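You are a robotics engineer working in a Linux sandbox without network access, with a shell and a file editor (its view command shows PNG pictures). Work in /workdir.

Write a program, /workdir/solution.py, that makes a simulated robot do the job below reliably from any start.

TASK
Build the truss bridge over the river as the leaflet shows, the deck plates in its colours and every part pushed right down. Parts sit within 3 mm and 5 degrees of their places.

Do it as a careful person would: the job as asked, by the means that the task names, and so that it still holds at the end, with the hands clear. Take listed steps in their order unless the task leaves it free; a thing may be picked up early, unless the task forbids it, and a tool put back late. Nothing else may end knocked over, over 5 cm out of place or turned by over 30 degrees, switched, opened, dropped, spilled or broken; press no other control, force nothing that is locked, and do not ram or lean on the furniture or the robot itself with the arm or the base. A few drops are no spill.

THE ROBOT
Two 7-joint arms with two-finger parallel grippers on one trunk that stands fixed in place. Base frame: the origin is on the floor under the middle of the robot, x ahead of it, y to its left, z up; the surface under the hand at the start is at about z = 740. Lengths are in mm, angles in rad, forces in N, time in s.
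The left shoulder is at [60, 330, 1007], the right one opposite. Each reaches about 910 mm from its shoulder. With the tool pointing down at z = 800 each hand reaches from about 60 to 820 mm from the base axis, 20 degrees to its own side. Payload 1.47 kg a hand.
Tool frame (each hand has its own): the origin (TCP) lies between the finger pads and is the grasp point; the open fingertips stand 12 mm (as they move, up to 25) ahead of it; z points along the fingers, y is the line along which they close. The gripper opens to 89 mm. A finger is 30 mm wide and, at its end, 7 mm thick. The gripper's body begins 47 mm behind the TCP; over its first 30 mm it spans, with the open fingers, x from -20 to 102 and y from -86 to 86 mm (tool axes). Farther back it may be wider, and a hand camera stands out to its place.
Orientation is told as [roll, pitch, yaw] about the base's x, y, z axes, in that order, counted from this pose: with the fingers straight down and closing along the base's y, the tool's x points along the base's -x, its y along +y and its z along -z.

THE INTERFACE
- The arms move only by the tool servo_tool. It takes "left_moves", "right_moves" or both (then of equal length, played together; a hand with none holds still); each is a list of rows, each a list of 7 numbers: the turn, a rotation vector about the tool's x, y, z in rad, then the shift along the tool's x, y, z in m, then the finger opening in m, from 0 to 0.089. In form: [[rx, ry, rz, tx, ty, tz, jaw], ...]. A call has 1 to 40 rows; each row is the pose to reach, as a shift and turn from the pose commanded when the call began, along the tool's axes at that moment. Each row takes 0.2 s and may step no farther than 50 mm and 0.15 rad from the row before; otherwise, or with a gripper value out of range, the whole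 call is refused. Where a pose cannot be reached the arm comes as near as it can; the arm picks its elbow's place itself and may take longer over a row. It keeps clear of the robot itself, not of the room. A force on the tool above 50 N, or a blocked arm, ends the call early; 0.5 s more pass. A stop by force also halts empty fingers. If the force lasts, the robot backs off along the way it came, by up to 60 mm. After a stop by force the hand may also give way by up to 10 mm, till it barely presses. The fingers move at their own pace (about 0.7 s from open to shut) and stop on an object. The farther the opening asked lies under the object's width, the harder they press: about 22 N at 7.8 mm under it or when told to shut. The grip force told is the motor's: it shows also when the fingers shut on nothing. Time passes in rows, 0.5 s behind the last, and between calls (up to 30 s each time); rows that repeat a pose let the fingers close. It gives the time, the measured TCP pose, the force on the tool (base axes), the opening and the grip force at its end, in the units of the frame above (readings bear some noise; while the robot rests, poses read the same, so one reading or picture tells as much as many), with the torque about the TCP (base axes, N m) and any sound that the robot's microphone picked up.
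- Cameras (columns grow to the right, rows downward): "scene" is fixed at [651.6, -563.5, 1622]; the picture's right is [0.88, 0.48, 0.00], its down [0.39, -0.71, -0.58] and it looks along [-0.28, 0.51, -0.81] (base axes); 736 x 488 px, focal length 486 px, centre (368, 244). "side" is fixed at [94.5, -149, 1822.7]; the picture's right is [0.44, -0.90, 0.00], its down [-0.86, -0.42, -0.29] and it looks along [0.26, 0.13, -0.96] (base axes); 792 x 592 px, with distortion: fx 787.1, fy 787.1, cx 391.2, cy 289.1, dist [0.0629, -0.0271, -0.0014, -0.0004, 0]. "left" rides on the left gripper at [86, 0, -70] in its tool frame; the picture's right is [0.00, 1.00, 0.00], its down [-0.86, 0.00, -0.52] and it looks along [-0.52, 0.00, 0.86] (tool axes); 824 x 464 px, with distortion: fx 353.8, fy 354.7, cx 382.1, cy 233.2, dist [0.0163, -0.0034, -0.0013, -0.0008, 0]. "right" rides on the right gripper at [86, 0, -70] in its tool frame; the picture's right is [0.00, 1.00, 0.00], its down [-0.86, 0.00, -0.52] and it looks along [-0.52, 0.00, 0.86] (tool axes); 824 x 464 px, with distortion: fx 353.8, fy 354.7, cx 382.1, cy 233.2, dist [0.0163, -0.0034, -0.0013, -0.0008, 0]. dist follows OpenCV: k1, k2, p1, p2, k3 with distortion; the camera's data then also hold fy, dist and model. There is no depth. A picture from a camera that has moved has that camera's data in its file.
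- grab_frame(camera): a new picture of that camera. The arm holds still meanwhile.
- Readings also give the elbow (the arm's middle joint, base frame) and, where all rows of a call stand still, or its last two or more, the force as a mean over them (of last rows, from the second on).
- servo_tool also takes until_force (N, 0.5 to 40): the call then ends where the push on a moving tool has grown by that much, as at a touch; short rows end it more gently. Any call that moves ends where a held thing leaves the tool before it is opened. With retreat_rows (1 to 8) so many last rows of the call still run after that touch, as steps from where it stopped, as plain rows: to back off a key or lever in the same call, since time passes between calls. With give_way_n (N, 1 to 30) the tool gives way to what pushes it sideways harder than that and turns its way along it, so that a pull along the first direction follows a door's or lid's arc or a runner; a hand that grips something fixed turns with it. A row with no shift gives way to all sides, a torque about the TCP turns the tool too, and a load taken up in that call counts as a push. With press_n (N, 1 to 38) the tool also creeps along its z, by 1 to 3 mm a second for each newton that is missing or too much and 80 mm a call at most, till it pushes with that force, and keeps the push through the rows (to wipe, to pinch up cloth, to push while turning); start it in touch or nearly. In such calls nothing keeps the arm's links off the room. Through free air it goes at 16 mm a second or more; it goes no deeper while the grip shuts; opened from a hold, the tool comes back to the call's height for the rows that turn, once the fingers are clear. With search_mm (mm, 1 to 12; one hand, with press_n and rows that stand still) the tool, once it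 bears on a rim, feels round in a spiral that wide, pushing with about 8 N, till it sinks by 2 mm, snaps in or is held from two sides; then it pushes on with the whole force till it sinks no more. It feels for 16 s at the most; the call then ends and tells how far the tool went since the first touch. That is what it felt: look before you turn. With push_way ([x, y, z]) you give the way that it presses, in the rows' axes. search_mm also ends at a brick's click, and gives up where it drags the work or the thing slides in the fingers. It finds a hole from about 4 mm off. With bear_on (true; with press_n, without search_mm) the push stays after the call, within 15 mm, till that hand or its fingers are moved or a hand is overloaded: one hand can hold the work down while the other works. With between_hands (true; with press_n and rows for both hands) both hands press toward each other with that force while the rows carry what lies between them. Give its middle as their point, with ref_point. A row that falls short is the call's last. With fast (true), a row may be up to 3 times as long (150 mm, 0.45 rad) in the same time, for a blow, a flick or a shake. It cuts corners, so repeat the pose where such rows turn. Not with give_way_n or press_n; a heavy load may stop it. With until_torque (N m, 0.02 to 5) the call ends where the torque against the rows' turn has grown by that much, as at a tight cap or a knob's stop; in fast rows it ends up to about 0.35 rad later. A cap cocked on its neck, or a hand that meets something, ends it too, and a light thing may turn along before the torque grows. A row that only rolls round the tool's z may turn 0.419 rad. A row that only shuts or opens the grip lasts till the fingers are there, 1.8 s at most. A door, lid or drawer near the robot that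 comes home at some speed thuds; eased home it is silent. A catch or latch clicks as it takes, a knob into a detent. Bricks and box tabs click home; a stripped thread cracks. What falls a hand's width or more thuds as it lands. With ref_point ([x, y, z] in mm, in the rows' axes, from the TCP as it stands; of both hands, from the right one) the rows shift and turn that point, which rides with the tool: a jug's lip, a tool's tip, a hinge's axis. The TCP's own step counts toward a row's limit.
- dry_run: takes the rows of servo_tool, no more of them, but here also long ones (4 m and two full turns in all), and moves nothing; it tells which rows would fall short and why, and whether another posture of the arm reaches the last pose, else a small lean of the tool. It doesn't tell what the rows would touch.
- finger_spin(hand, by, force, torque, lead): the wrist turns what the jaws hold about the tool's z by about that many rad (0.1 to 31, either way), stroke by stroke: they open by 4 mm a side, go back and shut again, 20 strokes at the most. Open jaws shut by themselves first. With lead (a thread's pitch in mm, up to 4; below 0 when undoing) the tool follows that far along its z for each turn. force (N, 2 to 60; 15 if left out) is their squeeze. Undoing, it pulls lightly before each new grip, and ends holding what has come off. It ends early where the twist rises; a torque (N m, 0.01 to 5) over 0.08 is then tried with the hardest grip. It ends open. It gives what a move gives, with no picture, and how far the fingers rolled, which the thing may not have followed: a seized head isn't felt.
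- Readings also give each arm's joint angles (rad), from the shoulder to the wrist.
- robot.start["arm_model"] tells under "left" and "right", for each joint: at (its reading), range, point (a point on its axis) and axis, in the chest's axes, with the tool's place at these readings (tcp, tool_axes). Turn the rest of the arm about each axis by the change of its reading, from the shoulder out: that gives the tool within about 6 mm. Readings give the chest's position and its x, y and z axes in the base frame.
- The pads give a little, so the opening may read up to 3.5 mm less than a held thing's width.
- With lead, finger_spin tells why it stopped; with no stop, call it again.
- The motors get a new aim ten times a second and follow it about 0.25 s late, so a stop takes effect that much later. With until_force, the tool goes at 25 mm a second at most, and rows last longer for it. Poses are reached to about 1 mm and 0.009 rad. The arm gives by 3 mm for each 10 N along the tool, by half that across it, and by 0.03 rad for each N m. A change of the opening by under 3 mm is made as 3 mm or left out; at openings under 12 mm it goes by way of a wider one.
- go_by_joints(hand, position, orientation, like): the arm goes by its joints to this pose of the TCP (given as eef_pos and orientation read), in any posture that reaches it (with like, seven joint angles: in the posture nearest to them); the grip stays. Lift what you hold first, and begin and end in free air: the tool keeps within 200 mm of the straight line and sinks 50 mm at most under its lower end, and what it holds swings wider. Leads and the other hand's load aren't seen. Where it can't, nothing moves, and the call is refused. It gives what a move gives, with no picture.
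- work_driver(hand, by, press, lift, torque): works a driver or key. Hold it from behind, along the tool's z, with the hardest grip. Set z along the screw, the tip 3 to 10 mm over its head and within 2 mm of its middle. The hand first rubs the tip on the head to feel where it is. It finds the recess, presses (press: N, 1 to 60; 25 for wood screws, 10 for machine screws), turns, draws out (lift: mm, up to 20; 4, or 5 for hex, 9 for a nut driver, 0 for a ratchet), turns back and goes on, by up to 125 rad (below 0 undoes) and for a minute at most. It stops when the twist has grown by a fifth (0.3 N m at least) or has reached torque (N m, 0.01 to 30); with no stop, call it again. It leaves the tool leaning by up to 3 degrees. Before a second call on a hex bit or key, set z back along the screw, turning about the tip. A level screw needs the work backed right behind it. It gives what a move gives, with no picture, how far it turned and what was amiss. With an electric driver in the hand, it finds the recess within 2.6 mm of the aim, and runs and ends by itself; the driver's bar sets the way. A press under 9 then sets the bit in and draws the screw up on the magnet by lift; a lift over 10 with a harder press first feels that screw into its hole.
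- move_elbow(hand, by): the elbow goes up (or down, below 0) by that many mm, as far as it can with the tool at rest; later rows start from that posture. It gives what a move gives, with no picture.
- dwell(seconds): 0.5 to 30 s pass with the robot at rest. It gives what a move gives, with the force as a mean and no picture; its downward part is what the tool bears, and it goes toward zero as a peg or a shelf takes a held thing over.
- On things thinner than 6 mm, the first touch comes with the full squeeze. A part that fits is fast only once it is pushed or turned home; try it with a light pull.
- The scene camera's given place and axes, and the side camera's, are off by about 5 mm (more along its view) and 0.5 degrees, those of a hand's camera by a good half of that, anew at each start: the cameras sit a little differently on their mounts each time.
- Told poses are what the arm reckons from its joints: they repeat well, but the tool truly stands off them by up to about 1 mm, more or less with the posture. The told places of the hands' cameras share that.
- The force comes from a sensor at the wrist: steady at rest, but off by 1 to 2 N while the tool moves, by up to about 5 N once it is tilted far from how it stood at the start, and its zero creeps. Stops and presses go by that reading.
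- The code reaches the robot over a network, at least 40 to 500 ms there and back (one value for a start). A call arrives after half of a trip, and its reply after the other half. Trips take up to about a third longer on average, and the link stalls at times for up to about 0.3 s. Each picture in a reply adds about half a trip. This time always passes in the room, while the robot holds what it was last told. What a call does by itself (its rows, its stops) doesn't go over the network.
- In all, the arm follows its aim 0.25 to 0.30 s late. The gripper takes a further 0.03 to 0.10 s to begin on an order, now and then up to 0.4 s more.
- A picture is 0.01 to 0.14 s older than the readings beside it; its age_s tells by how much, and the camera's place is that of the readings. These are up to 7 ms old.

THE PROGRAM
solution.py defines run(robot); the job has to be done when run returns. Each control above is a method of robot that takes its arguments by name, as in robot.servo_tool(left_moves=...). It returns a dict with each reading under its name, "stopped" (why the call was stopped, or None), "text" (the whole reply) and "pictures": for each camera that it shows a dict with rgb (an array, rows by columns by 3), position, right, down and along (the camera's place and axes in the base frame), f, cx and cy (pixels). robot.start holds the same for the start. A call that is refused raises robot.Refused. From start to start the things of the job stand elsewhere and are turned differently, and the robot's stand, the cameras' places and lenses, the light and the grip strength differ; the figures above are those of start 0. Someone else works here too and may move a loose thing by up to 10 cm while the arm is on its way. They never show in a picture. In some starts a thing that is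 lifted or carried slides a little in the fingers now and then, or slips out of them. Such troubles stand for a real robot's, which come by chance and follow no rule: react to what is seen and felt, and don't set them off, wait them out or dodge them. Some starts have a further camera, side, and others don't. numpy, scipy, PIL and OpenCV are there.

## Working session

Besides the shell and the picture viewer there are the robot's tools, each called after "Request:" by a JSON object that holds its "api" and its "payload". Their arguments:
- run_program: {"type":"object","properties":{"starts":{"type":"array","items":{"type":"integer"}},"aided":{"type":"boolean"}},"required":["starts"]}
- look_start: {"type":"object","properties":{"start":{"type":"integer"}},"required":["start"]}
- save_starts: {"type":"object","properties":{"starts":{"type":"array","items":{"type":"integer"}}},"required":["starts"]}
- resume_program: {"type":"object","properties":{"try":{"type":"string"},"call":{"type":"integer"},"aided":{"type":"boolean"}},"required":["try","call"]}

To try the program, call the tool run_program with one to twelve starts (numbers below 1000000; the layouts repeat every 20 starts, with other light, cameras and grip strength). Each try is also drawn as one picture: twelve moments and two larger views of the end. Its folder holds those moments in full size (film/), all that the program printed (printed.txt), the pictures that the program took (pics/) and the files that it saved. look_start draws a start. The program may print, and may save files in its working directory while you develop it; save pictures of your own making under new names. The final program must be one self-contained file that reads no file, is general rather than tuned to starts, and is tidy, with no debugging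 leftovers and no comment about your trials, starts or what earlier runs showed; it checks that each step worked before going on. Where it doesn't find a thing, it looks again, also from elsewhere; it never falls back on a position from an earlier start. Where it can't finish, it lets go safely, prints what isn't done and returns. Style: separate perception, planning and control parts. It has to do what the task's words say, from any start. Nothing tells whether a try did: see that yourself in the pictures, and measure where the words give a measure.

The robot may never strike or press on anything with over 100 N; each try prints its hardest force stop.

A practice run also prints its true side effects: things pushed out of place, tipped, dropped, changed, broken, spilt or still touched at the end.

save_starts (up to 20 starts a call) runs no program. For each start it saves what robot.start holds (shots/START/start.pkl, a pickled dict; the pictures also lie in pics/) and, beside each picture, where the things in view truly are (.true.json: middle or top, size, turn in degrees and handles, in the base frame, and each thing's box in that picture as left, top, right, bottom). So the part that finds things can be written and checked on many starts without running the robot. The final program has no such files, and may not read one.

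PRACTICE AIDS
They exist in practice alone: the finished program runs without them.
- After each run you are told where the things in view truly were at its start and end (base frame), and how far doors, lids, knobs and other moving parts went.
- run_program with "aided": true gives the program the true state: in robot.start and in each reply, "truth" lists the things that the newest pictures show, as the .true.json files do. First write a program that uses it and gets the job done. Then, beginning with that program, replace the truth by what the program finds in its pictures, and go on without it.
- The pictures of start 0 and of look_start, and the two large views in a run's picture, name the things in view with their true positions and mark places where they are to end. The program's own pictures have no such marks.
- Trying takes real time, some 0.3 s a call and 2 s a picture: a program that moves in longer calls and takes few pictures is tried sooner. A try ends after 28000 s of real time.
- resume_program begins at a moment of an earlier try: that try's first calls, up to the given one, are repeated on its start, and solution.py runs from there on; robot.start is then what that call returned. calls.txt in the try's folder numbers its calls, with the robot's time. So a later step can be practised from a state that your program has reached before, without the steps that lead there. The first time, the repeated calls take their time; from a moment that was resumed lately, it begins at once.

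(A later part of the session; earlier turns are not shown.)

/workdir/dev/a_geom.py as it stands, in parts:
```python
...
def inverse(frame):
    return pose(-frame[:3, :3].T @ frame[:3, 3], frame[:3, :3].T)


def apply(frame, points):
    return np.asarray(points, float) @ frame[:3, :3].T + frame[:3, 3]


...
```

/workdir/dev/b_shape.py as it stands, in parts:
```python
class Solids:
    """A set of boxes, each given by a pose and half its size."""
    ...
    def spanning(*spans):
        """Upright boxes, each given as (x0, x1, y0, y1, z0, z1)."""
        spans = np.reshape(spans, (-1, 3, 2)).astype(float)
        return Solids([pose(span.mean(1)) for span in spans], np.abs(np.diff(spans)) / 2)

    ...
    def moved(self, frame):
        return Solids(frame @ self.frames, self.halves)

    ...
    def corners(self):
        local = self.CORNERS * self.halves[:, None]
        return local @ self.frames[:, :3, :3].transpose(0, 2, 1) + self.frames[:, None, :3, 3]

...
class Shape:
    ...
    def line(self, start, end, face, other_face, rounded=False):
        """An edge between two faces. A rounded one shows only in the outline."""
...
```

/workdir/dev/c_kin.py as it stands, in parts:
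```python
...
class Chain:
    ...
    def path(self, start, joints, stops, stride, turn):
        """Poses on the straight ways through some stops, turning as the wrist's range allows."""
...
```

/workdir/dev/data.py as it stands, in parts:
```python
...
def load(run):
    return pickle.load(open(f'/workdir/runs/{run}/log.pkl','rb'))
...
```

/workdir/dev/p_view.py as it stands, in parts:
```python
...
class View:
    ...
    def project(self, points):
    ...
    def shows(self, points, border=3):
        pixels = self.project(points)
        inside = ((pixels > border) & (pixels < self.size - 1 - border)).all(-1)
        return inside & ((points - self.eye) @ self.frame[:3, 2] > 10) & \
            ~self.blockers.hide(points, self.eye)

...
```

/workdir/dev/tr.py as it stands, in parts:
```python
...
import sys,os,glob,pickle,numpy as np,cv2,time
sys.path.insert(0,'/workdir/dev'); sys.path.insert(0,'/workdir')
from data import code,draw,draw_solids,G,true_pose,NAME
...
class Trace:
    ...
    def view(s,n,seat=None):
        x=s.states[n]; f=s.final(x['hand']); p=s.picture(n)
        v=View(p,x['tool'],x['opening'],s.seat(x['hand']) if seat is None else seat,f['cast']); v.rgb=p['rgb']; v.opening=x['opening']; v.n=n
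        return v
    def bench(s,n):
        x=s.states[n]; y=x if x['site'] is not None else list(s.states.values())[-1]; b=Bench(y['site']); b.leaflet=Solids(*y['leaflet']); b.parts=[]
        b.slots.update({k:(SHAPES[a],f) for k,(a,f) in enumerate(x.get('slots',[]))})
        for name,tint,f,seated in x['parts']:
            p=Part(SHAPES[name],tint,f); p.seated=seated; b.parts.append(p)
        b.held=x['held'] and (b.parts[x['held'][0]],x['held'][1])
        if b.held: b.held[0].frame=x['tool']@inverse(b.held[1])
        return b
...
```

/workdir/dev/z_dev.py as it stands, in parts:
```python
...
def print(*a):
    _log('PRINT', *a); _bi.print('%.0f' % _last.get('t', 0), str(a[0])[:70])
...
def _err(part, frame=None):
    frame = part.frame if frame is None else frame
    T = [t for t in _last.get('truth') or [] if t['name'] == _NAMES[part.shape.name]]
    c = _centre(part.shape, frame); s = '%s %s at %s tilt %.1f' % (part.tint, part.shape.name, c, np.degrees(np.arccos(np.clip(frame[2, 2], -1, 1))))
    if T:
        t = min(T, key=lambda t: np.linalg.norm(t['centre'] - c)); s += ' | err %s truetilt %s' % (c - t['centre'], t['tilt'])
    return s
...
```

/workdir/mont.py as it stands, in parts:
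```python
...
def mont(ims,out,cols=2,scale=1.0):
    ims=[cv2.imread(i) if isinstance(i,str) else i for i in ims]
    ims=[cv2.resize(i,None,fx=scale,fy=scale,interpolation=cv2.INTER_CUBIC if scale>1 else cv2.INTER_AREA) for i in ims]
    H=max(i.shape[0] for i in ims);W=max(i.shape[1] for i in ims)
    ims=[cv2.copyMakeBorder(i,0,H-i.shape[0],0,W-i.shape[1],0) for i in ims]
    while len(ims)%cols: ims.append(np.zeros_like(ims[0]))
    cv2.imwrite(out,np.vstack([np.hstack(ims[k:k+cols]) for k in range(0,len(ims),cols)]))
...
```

View /workdir/v/a.png

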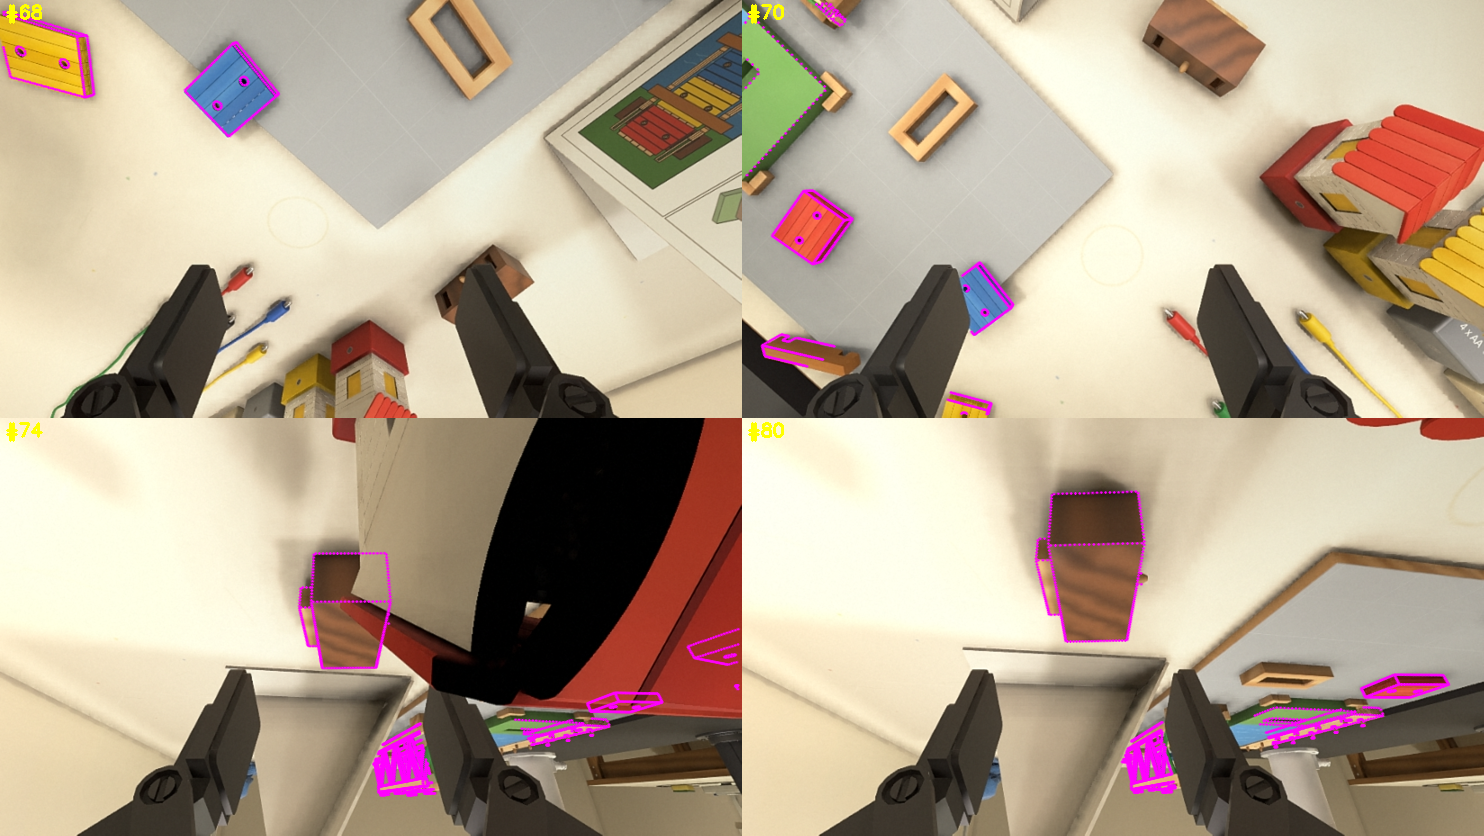

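```bash
cd /workdir && cat mont.py; python - <<'E'
import cv2,numpy as np,json,glob,pickle,sys
sys.path.insert(0,'/workdir')
from mont import mont
ims=[]
for s in (15,0,1,2,3,4):
    ims.append(cv2.imread(f'shots/{s}/pics/000_scene.png'))
mont(ims,'v/a.png',2)
names={}
for s in range(20):
    T={}
    for f in glob.glob(f'shots/{s}/pics/*.true.json'):
        d=json.load(open(f)); d=d if isinstance(d,list) else d.get('things',d)
        for t in d: T[(t['name'],tuple(t['centre']))]=t
    b=[t for t in T.values() if t['name']=='river base'][0]
    print(s,b['centre'],b['yaw'],[(t['name'],[round(-(t['centre'][1]-b['centre'][1])),round(t['centre'][0]-b['centre'][0])],t['foot_top_z'][1]) for t in T.values() if t['name'] not in('river base','bridge pier','pegged girder','deck plate','side truss','notched tie')])
E
```

```text
import sys,cv2,numpy as np
def mont(ims,out,cols=2,scale=1.0):
    ims=[cv2.imread(i) if isinstance(i,str) else i for i in ims]
    ims=[cv2.resize(i,None,fx=scale,fy=scale,interpolation=cv2.INTER_CUBIC if scale>1 else cv2.INTER_AREA) for i in ims]
    H=max(i.shape[0] for i in ims);W=max(i.shape[1] for i in ims)
    ims=[cv2.copyMakeBorder(i,0,H-i.shape[0],0,W-i.shape[1],0) for i in ims]
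    while len(ims)%cols: ims.append(np.zeros_like(ims[0]))
    cv2.imwrite(out,np.vstack([np.hstack(ims[k:k+cols]) for k in range(0,len(ims),cols)]))
if __name__=='__main__':
    mont(sys.argv[4:],sys.argv[1],int(sys.argv[2]),float(sys.argv[3]))
0 [370.0, 60.0, 758.0] -90.0 [('bridge project board', [0, 25], 764.0)]
1 [370.0, 10.0, 758.0] -90.0 [('bridge project board', [0, 25], 764.0)]
2 [370.0, 60.0, 758.0] -90.0 [('bridge project board', [0, 25], 764.0)]
3 [420.0, -40.0, 758.0] -90.0 [('bridge project board', [0, 25], 764.0)]
4 [370.0, 10.0, 758.0] -90.0 [('bridge project board', [0, 25], 764.0)]
5 [370.0, 60.0, 758.0] -90.0 [('bridge project board', [0, 25], 764.0)]
6 [370.0, -40.0, 758.0] -90.0 [('bridge project board', [0, 25], 764.0)]
7 [370.0, 10.0, 758.0] -90.0 [('bridge project board', [0, 25], 764.0)]
8 [420.0, -40.0, 758.0] -90.0 [('bridge project board', [0, 25], 764.0)]
9 [370.0, 60.0, 758.0] -90.0 [('bridge project board', [0, 25], 764.0)]
10 [370.0, -90.0, 758.0] -90.0 [('bridge project board', [0, 25], 764.0)]
11 [520.0, 60.0, 758.0] -90.0 [('bridge project board', [0, 25], 764.0)]
12 [420.0, 10.0, 758.0] -90.0 [('bridge project board', [0, 25], 764.0)]
13 [370.0, 60.0, 758.0] -90.0 [('bridge project board', [0, 25], 764.0)]
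14 [370.0, -40.0, 758.0] -90.0 [('bridge project board', [0, 25], 764.0)]
15 [370.0, 60.0, 758.0] -90.0 [('bridge project board', [0, 25], 764.0)]
16 [520.0, 10.0, 758.0] -90.0 [('bridge project board', [0, 25], 764.0)]
17 [420.0, 60.0, 758.0] -90.0 [('bridge project board', [0, 25], 764.0)]
18 [420.0, 60.0, 758.0] -90.0 [('bridge project board', [0, 25], 764.0)]
19 [470.0, 110.0, 758.0] -90.0 [('bridge project board', [0, 25], 764.0)]
```

View /workdir/v/a.png

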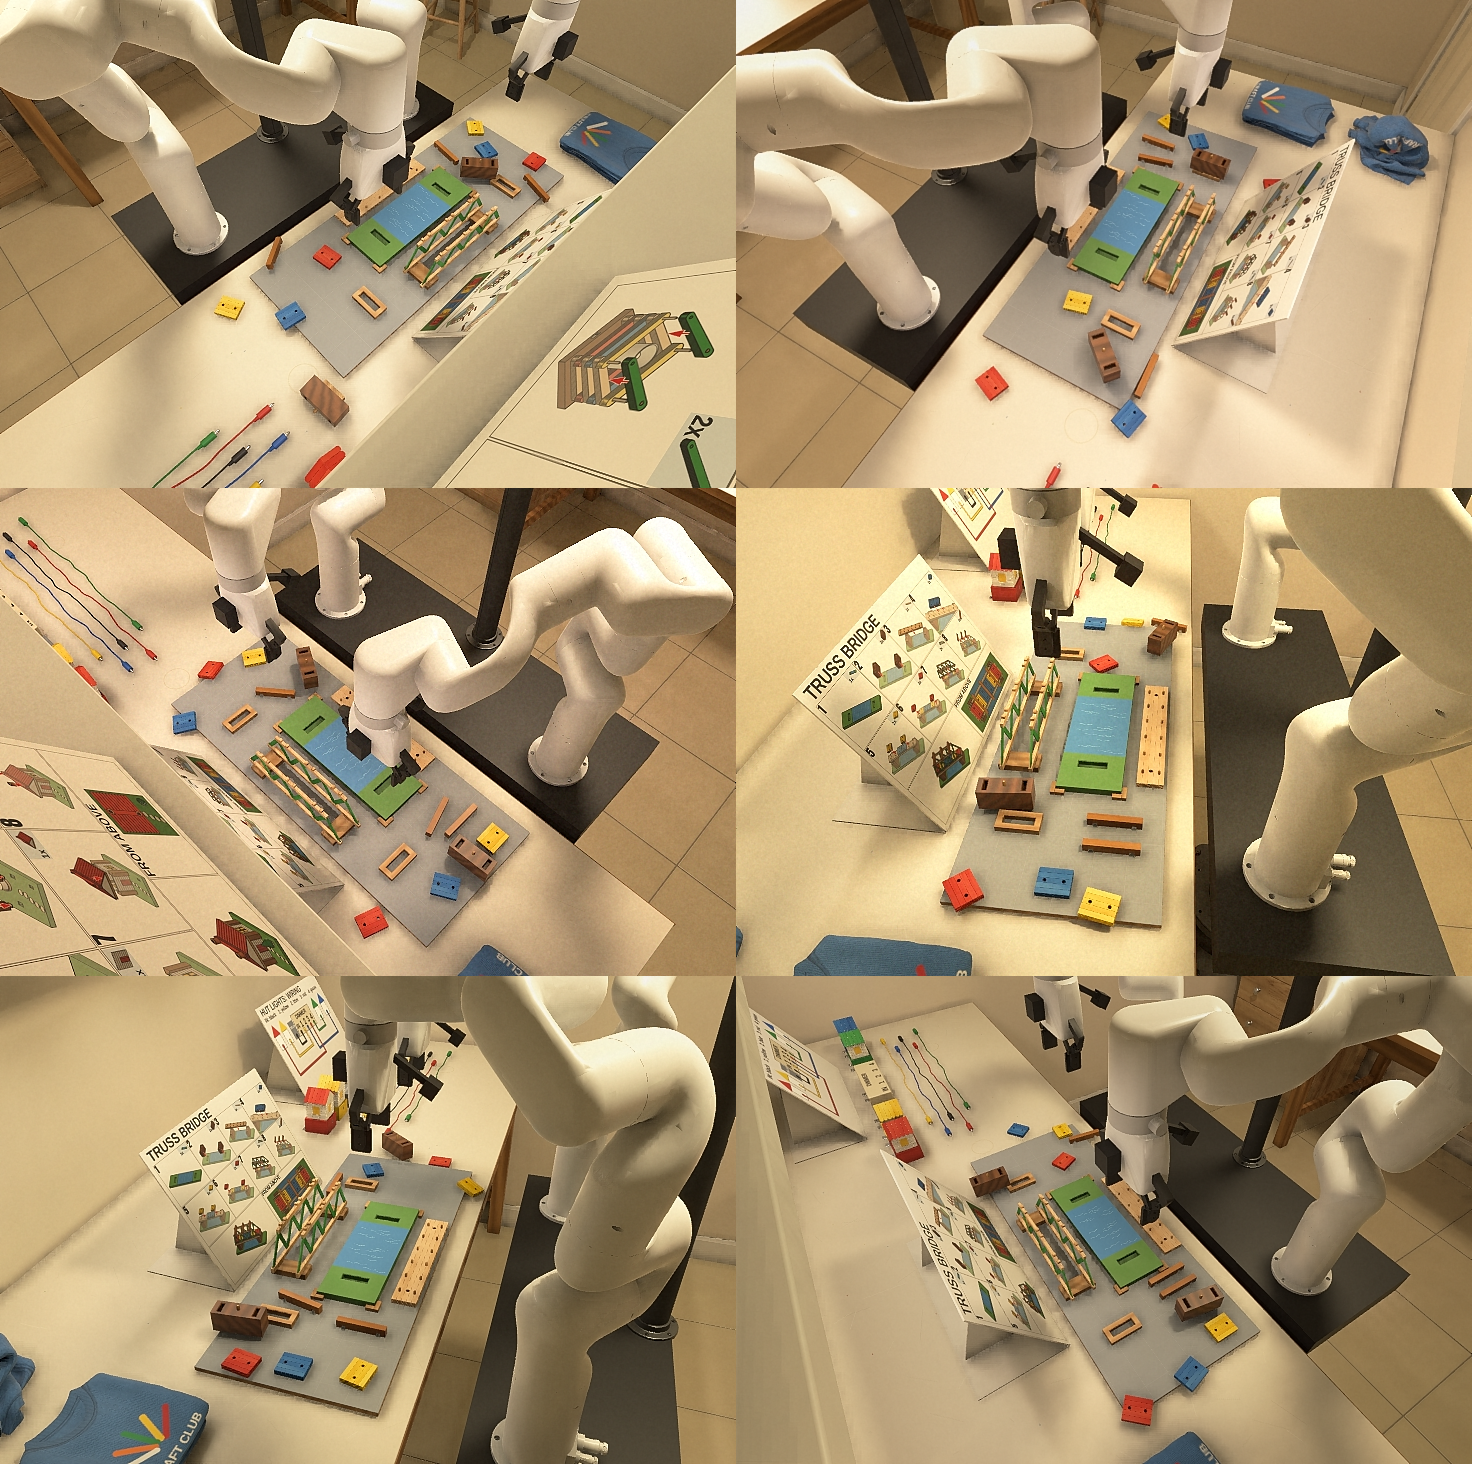

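```bash
cd /workdir && export OMP_NUM_THREADS=1 OPENBLAS_NUM_THREADS=1; cat > v/ortho.py <<'E'
import sys; sys.path.insert(0,'/workdir/dev')
from tr import *
def ortho(T,n,x0,x1,y0,y1,z=-18,k=0.8):
    v=T.view(n); site=T.bench(n).site.copy(); site[2,3]=758
    xs,ys=np.meshgrid(np.arange(x0,x1,1/k),np.arange(y1,y0,-1/k))
    P=apply(site,np.stack([xs,ys,0*xs+z],-1).reshape(-1,3)); px=v.project(P).reshape(xs.shape+(2,)).astype(np.float32)
    im=cv2.remap(np.ascontiguousarray(v.rgb[:,:,::-1]),px,None,cv2.INTER_LINEAR)
    for x in range(x0,x1,50):
        cv2.line(im,(int((x-x0)*k),0),(int((x-x0)*k),im.shape[0]),(255,0,255) if x%100==0 else (200,200,0),1)
        if x%100==0: cv2.putText(im,str(x),(int((x-x0)*k)+2,12),0,0.4,(0,0,255))
    for y in range(y0,y1,50):
        cv2.line(im,(0,int((y1-y)*k)),(im.shape[1],int((y1-y)*k)),(255,0,255) if y%100==0 else (200,200,0),1)
        if y%100==0: cv2.putText(im,str(y),(2,int((y1-y)*k)-2),0,0.4,(0,0,255))
    e=apply(inverse(site),v.eye); cv2.putText(im,f'{T.dir[-3:]} #{n} eye {e.round()}',(5,im.shape[0]-6),0,0.45,(0,0,255),1)
    return im
if __name__=='__main__':
    ims=[]
    for s in (111,113,115,116,119,126):
        T=Trace(f'012_start{s}'); N=[n for n in T.states if T.states[n]['hand']=='right' and n<40]
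        ims.append(ortho(T,N[-1],300,900,-200,600))
    mont(ims,'v/a.png',3)
E
python v/ortho.py
```

```text
(no output)
```

View /workdir/v/a.png

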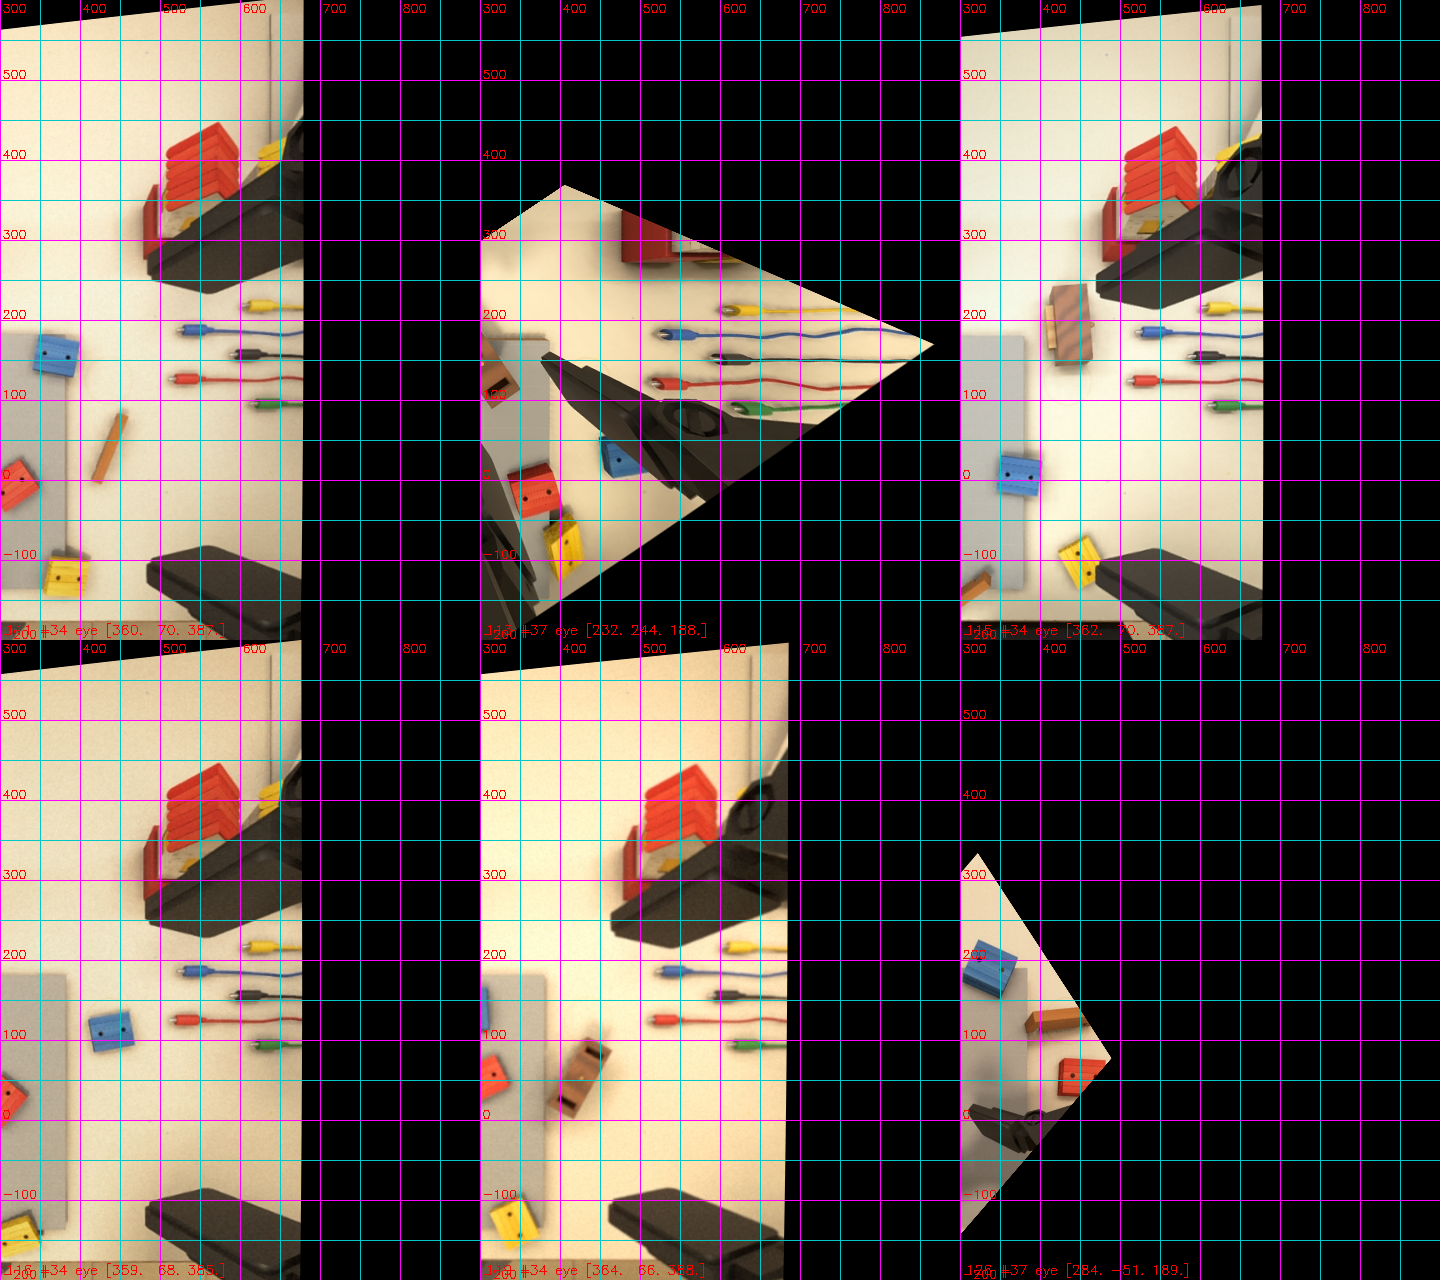

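```bash
cd /workdir && export OMP_NUM_THREADS=1 OPENBLAS_NUM_THREADS=1; python - <<'E'
import sys; sys.path.insert(0,'/workdir/v')
from ortho import *
ims=[]
for s in (111,113,119):
    T=Trace(f'012_start{s}'); N=[n for n in T.states if T.states[n]['hand']=='left' and n<30]
    ims.append(ortho(T,N[-1],-900,-300,-200,600))
mont(ims,'v/a.png',3)
E
grep -v "candidates\| known " runs/012_start113/out.txt | awk '$1>110 && $1<312' | sed 's/  */ /g; s/truetilt/tt/' | cut -c1-170
```

```text
 115.5 #54 follow True 0.72 wood pier at [371.3 -45.9 782.7] tilt 0.3 | err [ 0.3 0.1 -2.3] tt 0
 115.5 #54 seats True [[0.9, -0.5, 0.0], [0.9, -0.7, 0.3]]
 115.5 #54 seated wood pier at [371.2 -45.9 782.6] tilt 0.0 | err [ 0.2 0.1 -2.4] tt 0
 115.5 #54 Move left wood pier at [532.8 377. 777.1] tilt 0.0 | err [-1.2 1. -2.9] tt 0 pick [532.8 377. 802.8] [0.0, -0.0, -1.0] jaw 50 the pier at (-105, 0) on the base
 121.8 #57 confirm False 0.18 wood pier at [532.8 377. 777.1] tilt 0.0 | err [24.8 -0. 10.1] tt 90
 121.8 #57 PRINT The pier is no longer where it was.
 132.1 #63 confirm True 0.70 blue plate at [358. 421.2 753.1] tilt 0.0 | err [ 0. -0.8 -2.9] tt 0
 132.1 #63 confirm True 0.84 yellow plate at [281.2 430.1 753.1] tilt 0.0 | err [ 0.2 -0.9 -2.9] tt 0
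 132.1 #63 confirm True 0.67 red plate at [442.4 370. 753.1] tilt 0.0 | err [ 0.4 -0. -2.9] tt 0
 132.1 #63 confirm True 0.81 wood tie at [331.6 334. 756.1] tilt 0.0 | err [ 0.6 -1. -2.9] tt 0
 132.1 #63 confirm True 0.85 wood tie at [321.3 275.3 756.1] tilt 0.0 | err [ 1.3 -2.7 -2.9] tt 0
 132.1 #63 Move left wood pier at [508.8 377. 764.1] tilt 90.0 | err [ 0.8 -0. -2.9] tt 90 pick [504.2 406.4 777.4] [0.0, -0.71, -0.71] jaw 67 None
 148.7 #66 confirm True 0.77 wood pier at [508.2 374.5 764.1] tilt 90.0 | err [ 0.2 -2.5 -2.9] tt 90
 154.1 #70 follow True 0.80 wood pier at [507.3 374.9 764.7] tilt 89.9 | err [ 0.3 -2.1 -2.3] tt 90
 155.9 #71 picked 48.6 28.0 to [428.5 480. 781.1]
 161.7 #73 follow True 0.86 wood pier at [427.6 479.8 811.1] tilt 90.0 | err [-2.4 -1.2 -1.9] tt 90
 166.1 #75 lowered 0.8 F [0.1, -0.6, 1.3] off [-0.4 0. 0.8] [-0.1 -0. 0.1]
 170.9 #80 confirm True 0.67 wood pier at [428.2 479.8 781.1] tilt 90.0 | err [-1.8 -2.2 -2.9] tt 90
 170.9 #80 Move left wood pier at [428.2 479.8 781.1] tilt 90.0 | err [-1.8 -2.2 -2.9] tt 90 pick [422.9 484.9 818.5] [0.62, -0.6, -0.5] jaw 50 None
 176.1 #82 confirm True 0.77 wood pier at [433. 479. 782.5] tilt 89.1 | err [ 3. -3. -1.5] tt 90
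 181.6 #86 follow True 0.74 wood pier at [431.9 479.7 783. ] tilt 90.4 | err [ 1.9 -1.3 -1. ] tt 90
 183.5 #87 picked 32.0 28.1 to [468.5 480.2 766.1]
 189.4 #89 follow False 0.21 wood pier at [468.1 480.2 795.9] tilt 0.2 | err [-22.9 0.2 4.9] tt 23
 194.2 #91 lowered -2.5 F [-0.2, -0.2, 0.9] off [-0.3 0.8 -2.5] [-0. -0.2 0.1]
 199.0 #96 confirm False 0.35 wood pier at [468.2 481.1 763.8] tilt 0.2 | err [-16.8 0.1 -5.2] tt 0
 199.0 #96 PRINT The pier did not stay as it was set down.
 211.1 #102 confirm True 0.80 blue plate at [358.3 422.1 753.1] tilt 0.0 | err [ 0.3 0.1 -2.9] tt 0
 211.1 #102 confirm True 0.78 yellow plate at [281.3 430.3 753.1] tilt 0.0 | err [ 0.3 -0.7 -2.9] tt 0
 211.1 #102 confirm True 0.71 red plate at [443.1 370.7 753.1] tilt 0.0 | err [ 1.1 0.7 -2.9] tt 0
 211.1 #102 confirm True 0.86 wood tie at [322. 276.3 756.1] tilt 0.0 | err [ 2. -1.7 -2.9] tt 0
 211.1 #102 Move left wood pier at [485.4 482. 766.1] tilt 0.0 | err [ 0.4 1. -2.9] tt 0 pick [485.4 482. 791.8] [-0.0, 0.0, -1.0] jaw 50 the pier at (-105, 0) on the bas
 224.4 #104 confirm True 0.83 wood pier at [485.3 481.2 766.1] tilt 0.0 | err [ 0.3 0.2 -2.9] tt 0
 228.3 #106 PRINT The fingers met something on their way to the pier.
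 241.4 #113 confirm True 0.77 blue plate at [358.2 421.5 753.1] tilt 0.0 | err [ 0.2 -0.5 -2.9] tt 0
 241.4 #113 confirm True 0.79 yellow plate at [281.1 429.9 753.1] tilt 0.0 | err [ 0.1 -1.1 -2.9] tt 0
 241.4 #113 confirm True 0.70 red plate at [443.1 370.1 753.1] tilt 0.0 | err [ 1.1 0.1 -2.9] tt 0
 241.4 #113 confirm True 0.84 wood tie at [321.7 276.4 756.1] tilt 0.0 | err [ 1.7 -1.6 -2.9] tt 0
 241.4 #113 confirm True 0.61 wood pier at [485.7 481.5 766.1] tilt 0.0 | err [ 0.7 0.5 -2.9] tt 0
 241.4 #113 Move left wood pier at [485.7 481.5 766.1] tilt 0.0 | err [ 0.7 0.5 -2.9] tt 0 pick [485.7 481.5 791.8] [0.0, 0.0, -1.0] jaw 50 the pier at (-105, 0) on the b
 245.1 #115 confirm True 0.78 wood pier at [485.8 481.5 766.1] tilt 0.0 | err [ 0.8 0.5 -2.9] tt 0
 249.0 #117 PRINT The fingers met something on their way to the pier.
 267.1 #125 confirm True 0.72 blue plate at [358.2 421.8 753.1] tilt 0.0 | err [ 0.2 -0.2 -2.9] tt 0
 267.1 #125 confirm True 0.70 yellow plate at [281.5 429.9 753.1] tilt 0.0 | err [ 0.5 -1.1 -2.9] tt 0
 267.1 #125 confirm True 0.68 red plate at [443.5 370.4 753.1] tilt 0.0 | err [ 1.5 0.4 -2.9] tt 0
 267.1 #125 confirm True 0.86 wood tie at [322.2 276.6 756.1] tilt 0.0 | err [ 2.2 -1.4 -2.9] tt 0
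 267.1 #125 confirm True 0.62 wood pier at [485.9 481.7 766.1] tilt 0.0 | err [ 0.9 0.7 -2.9] tt 0
 267.1 #125 Move left wood pier at [485.9 481.7 766.1] tilt 0.0 | err [ 0.9 0.7 -2.9] tt 0 pick [499.1 481.7 791.8] [-0.0, 0.0, -1.0] jaw 50 the pier at (-105, 0) on the 
 271.9 #127 confirm True 0.86 wood pier at [485.6 481.3 766.1] tilt 0.0 | err [ 0.6 0.3 -2.9] tt 0
 275.7 #129 PRINT The fingers met something on their way to the pier.
 278.3 #131 elbow [-1.53, 0.42, 1.26, 2.2, -0.53, 0.88, 0.06] [-1.16, 0.21, 0.85, 2.22, -0.22, 0.8, -0.16]
 290.0 #137 confirm True 0.82 blue plate at [358.2 421.8 753.1] tilt 0.0 | err [ 0.2 -0.2 -2.9] tt 0
 290.0 #137 confirm True 0.83 yellow plate at [281.1 430.2 753.1] tilt 0.0 | err [ 0.1 -0.8 -2.9] tt 0
 290.0 #137 confirm True 0.71 red plate at [442.8 370.5 753.1] tilt 0.0 | err [ 0.8 0.5 -2.9] tt 0
 290.0 #137 confirm True 0.84 wood tie at [321.8 276. 756.1] tilt 0.0 | err [ 1.8 -2. -2.9] tt 0
 290.0 #137 confirm True 0.59 wood pier at [485.3 481.9 766.1] tilt 0.0 | err [ 0.3 0.9 -2.9] tt 0
 290.0 #137 Move left wood pier at [485.3 481.9 766.1] tilt 0.0 | err [ 0.3 0.9 -2.9] tt 0 pick [472.1 481.9 791.8] [-0.0, 0.0, -1.0] jaw 50 the pier at (-105, 0) on the 
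 292.2 #138 elbow [-2.1, -0.32, 1.54, 2.15, 0.38, 1.03, 1.16] [-2.08, -0.18, 1.56, 2.16, 0.22, 1.0, 1.28]
 295.8 #140 confirm True 0.73 wood pier at [485.5 481.1 766.1] tilt 0.0 | err [ 0.5 0.1 -2.9] tt 0
 301.6 #144 follow True 0.77 wood pier at [485.8 481.1 765.9] tilt 0.0 | err [-0.2 0.1 -3.1] tt 0
 303.6 #145 picked 32.0 27.8 to [369.9 164.7 782.6]
 304.7 #146 elbow [-2.4, -0.3, 2.05, 2.33, 0.4, 0.72, -0.64] [-2.61, -0.22, 2.26, 2.34, 0.26, 0.69, -0.54]
 308.9 #148 follow True 0.83 wood pier at [370.5 164.4 813. ] tilt 0.6 | err [-0.5 -0.6 -3. ] tt 1
 308.9 #148 seated None base at [371.7 59.2 755.1] tilt 0.0 | err [ 0.7 0.2 -2.9] tt 0
```

View /workdir/v/a.png

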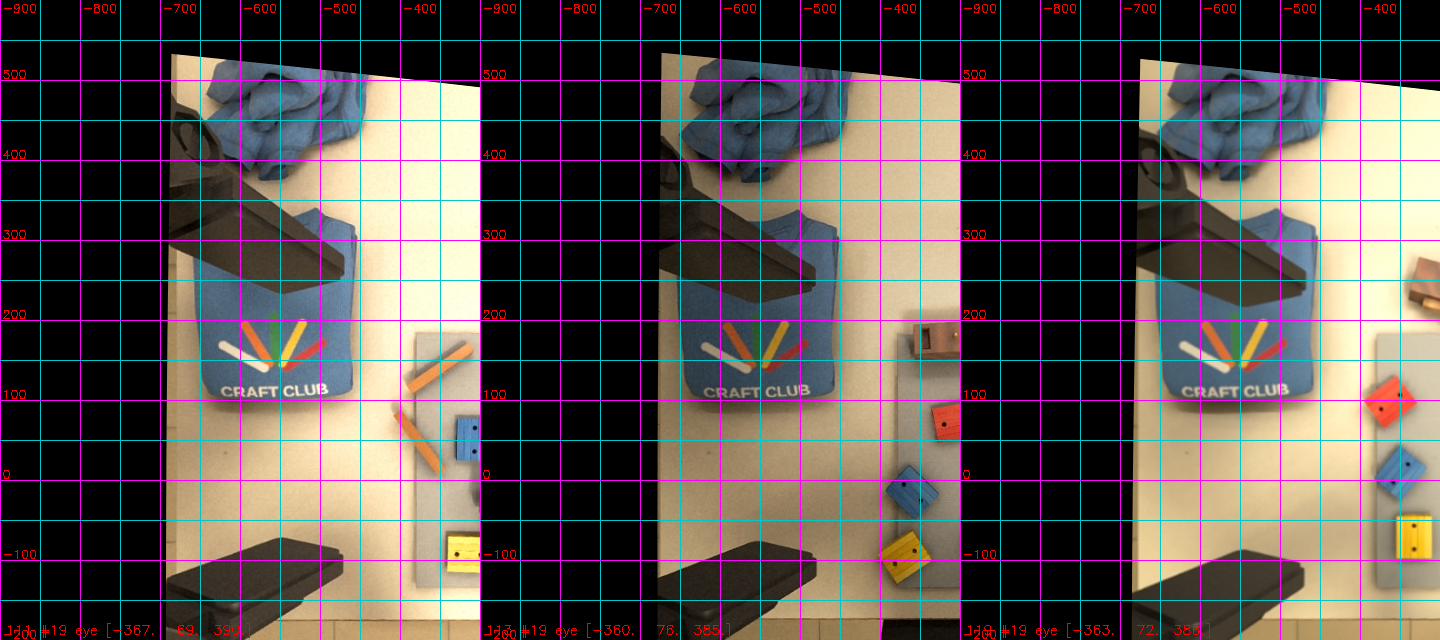

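```bash
cd /workdir && export OMP_NUM_THREADS=1 OPENBLAS_NUM_THREADS=1; cat > v/sweep.py <<'E'
import sys; sys.path.insert(0,'/workdir/dev')
from tr import *
import matplotlib
def sweep(T,N,x0,x1,y0,y1,zs,step=3):
    site=T.bench(N[-1]).site.copy()
    xs,ys=np.meshgrid(np.arange(x0,x1,step),np.arange(y1,y0,-step)); V=[T.view(n) for n in N]; best=[];
    for z in zs:
        P=apply(site,np.stack([xs,ys,0*xs+z],-1).reshape(-1,3)); S=[];W=[]
        for v in V:
            px=v.project(P).reshape(xs.shape+(2,)).astype(np.float32)
            S.append(cv2.remap(v.chroma,px,None,cv2.INTER_LINEAR)); W.append(v.shows(P).reshape(xs.shape))
        S=np.array(S);W=np.array(W)[...,None]*1.0
        m=(S*W).sum(0)/(W.sum(0)+1e-6); var=(np.abs(S-m)*W).sum(0).sum(-1)/(W.sum(0)[...,0]+1e-6)
        best.append((m,var,W.sum(0)[...,0]))
    return best
T=Trace('012_start119')
for hand,box in (('left',(-700,-380,50,600)),):
    N=[n for n in T.states if T.states[n]['hand']==hand and T.view(n).shows(apply(T.bench(n).site,[[-520,300,0]]))[0]]
    print(N,[apply(inverse(T.bench(n).site),T.view(n).eye).round().tolist() for n in N])
E
sed -i '/import matplotlib/d' v/sweep.py; python v/sweep.py
```

```text
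[17, 47, 49, 75, 77, 79, 81, 83, 85, 87, 89, 91, 93, 95, 97, 99, 101, 103, 105, 107, 109] [[-263.0, 54.0, 359.0], [-220.0, 112.0, 244.0], [-330.0, 214.0, 282.0], [-360.0, 396.0, 285.0], [-360.0, 396.0, 283.0], [-360.0, 396.0, 283.0], [-360.0, 396.0, 283.0], [-360.0, 396.0, 283.0], [-360.0, 396.0, 283.0], [-360.0, 396.0, 283.0], [-360.0, 396.0, 283.0], [-360.0, 396.0, 283.0], [-360.0, 396.0, 283.0], [-360.0, 396.0, 283.0], [-360.0, 396.0, 283.0], [-360.0, 396.0, 283.0], [-360.0, 396.0, 283.0], [-360.0, 396.0, 283.0], [-360.0, 396.0, 283.0], [-360.0, 396.0, 283.0], [-360.0, 396.0, 283.0]]
```

```bash
cd /workdir && export OMP_NUM_THREADS=1 OPENBLAS_NUM_THREADS=1; python - <<'E'
import sys; sys.path.insert(0,'/workdir/dev')
from tr import *
T=Trace('012_start119'); T2=Trace('012_start115'); T3=Trace('012_start113')
S=Solids.spanning((-660,-445,92,335,-18,25),(-650,-435,360,580,-18,60),(474,1000,268,338,-18,108),(505,1000,85,225,-18,-2),(630,1050,380,600,-18,250))
ims=[]
for t,n in ((T,17),(T,47),(T,75),(T3,112),(T3,127),(T2,70),(T2,68),(T2,34)):
    if n not in t.states: n=max(k for k in t.states if k<=n)
    v=t.view(n); im=np.ascontiguousarray(v.rgb[:,:,::-1]).copy(); site=t.bench(n).site.copy(); site[2,3]=758
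    for c in S.moved(site).corners():
        for i in range(8):
            for j in (1,2,4):
                if not i&j:
                    P=np.linspace(c[i],c[i|j],120); ok=((P-v.eye)@v.frame[:3,2]>20)
                    for p in v.project(P[ok]): cv2.circle(im,tuple(int(a) for a in p),1,(255,0,255),-1)
    cv2.putText(im,f'#{n}',(5,18),0,0.6,(0,255,255),2); ims.append(im)
mont(ims,'v/a.png',2,0.85)
E
```

```text
(no output)
```

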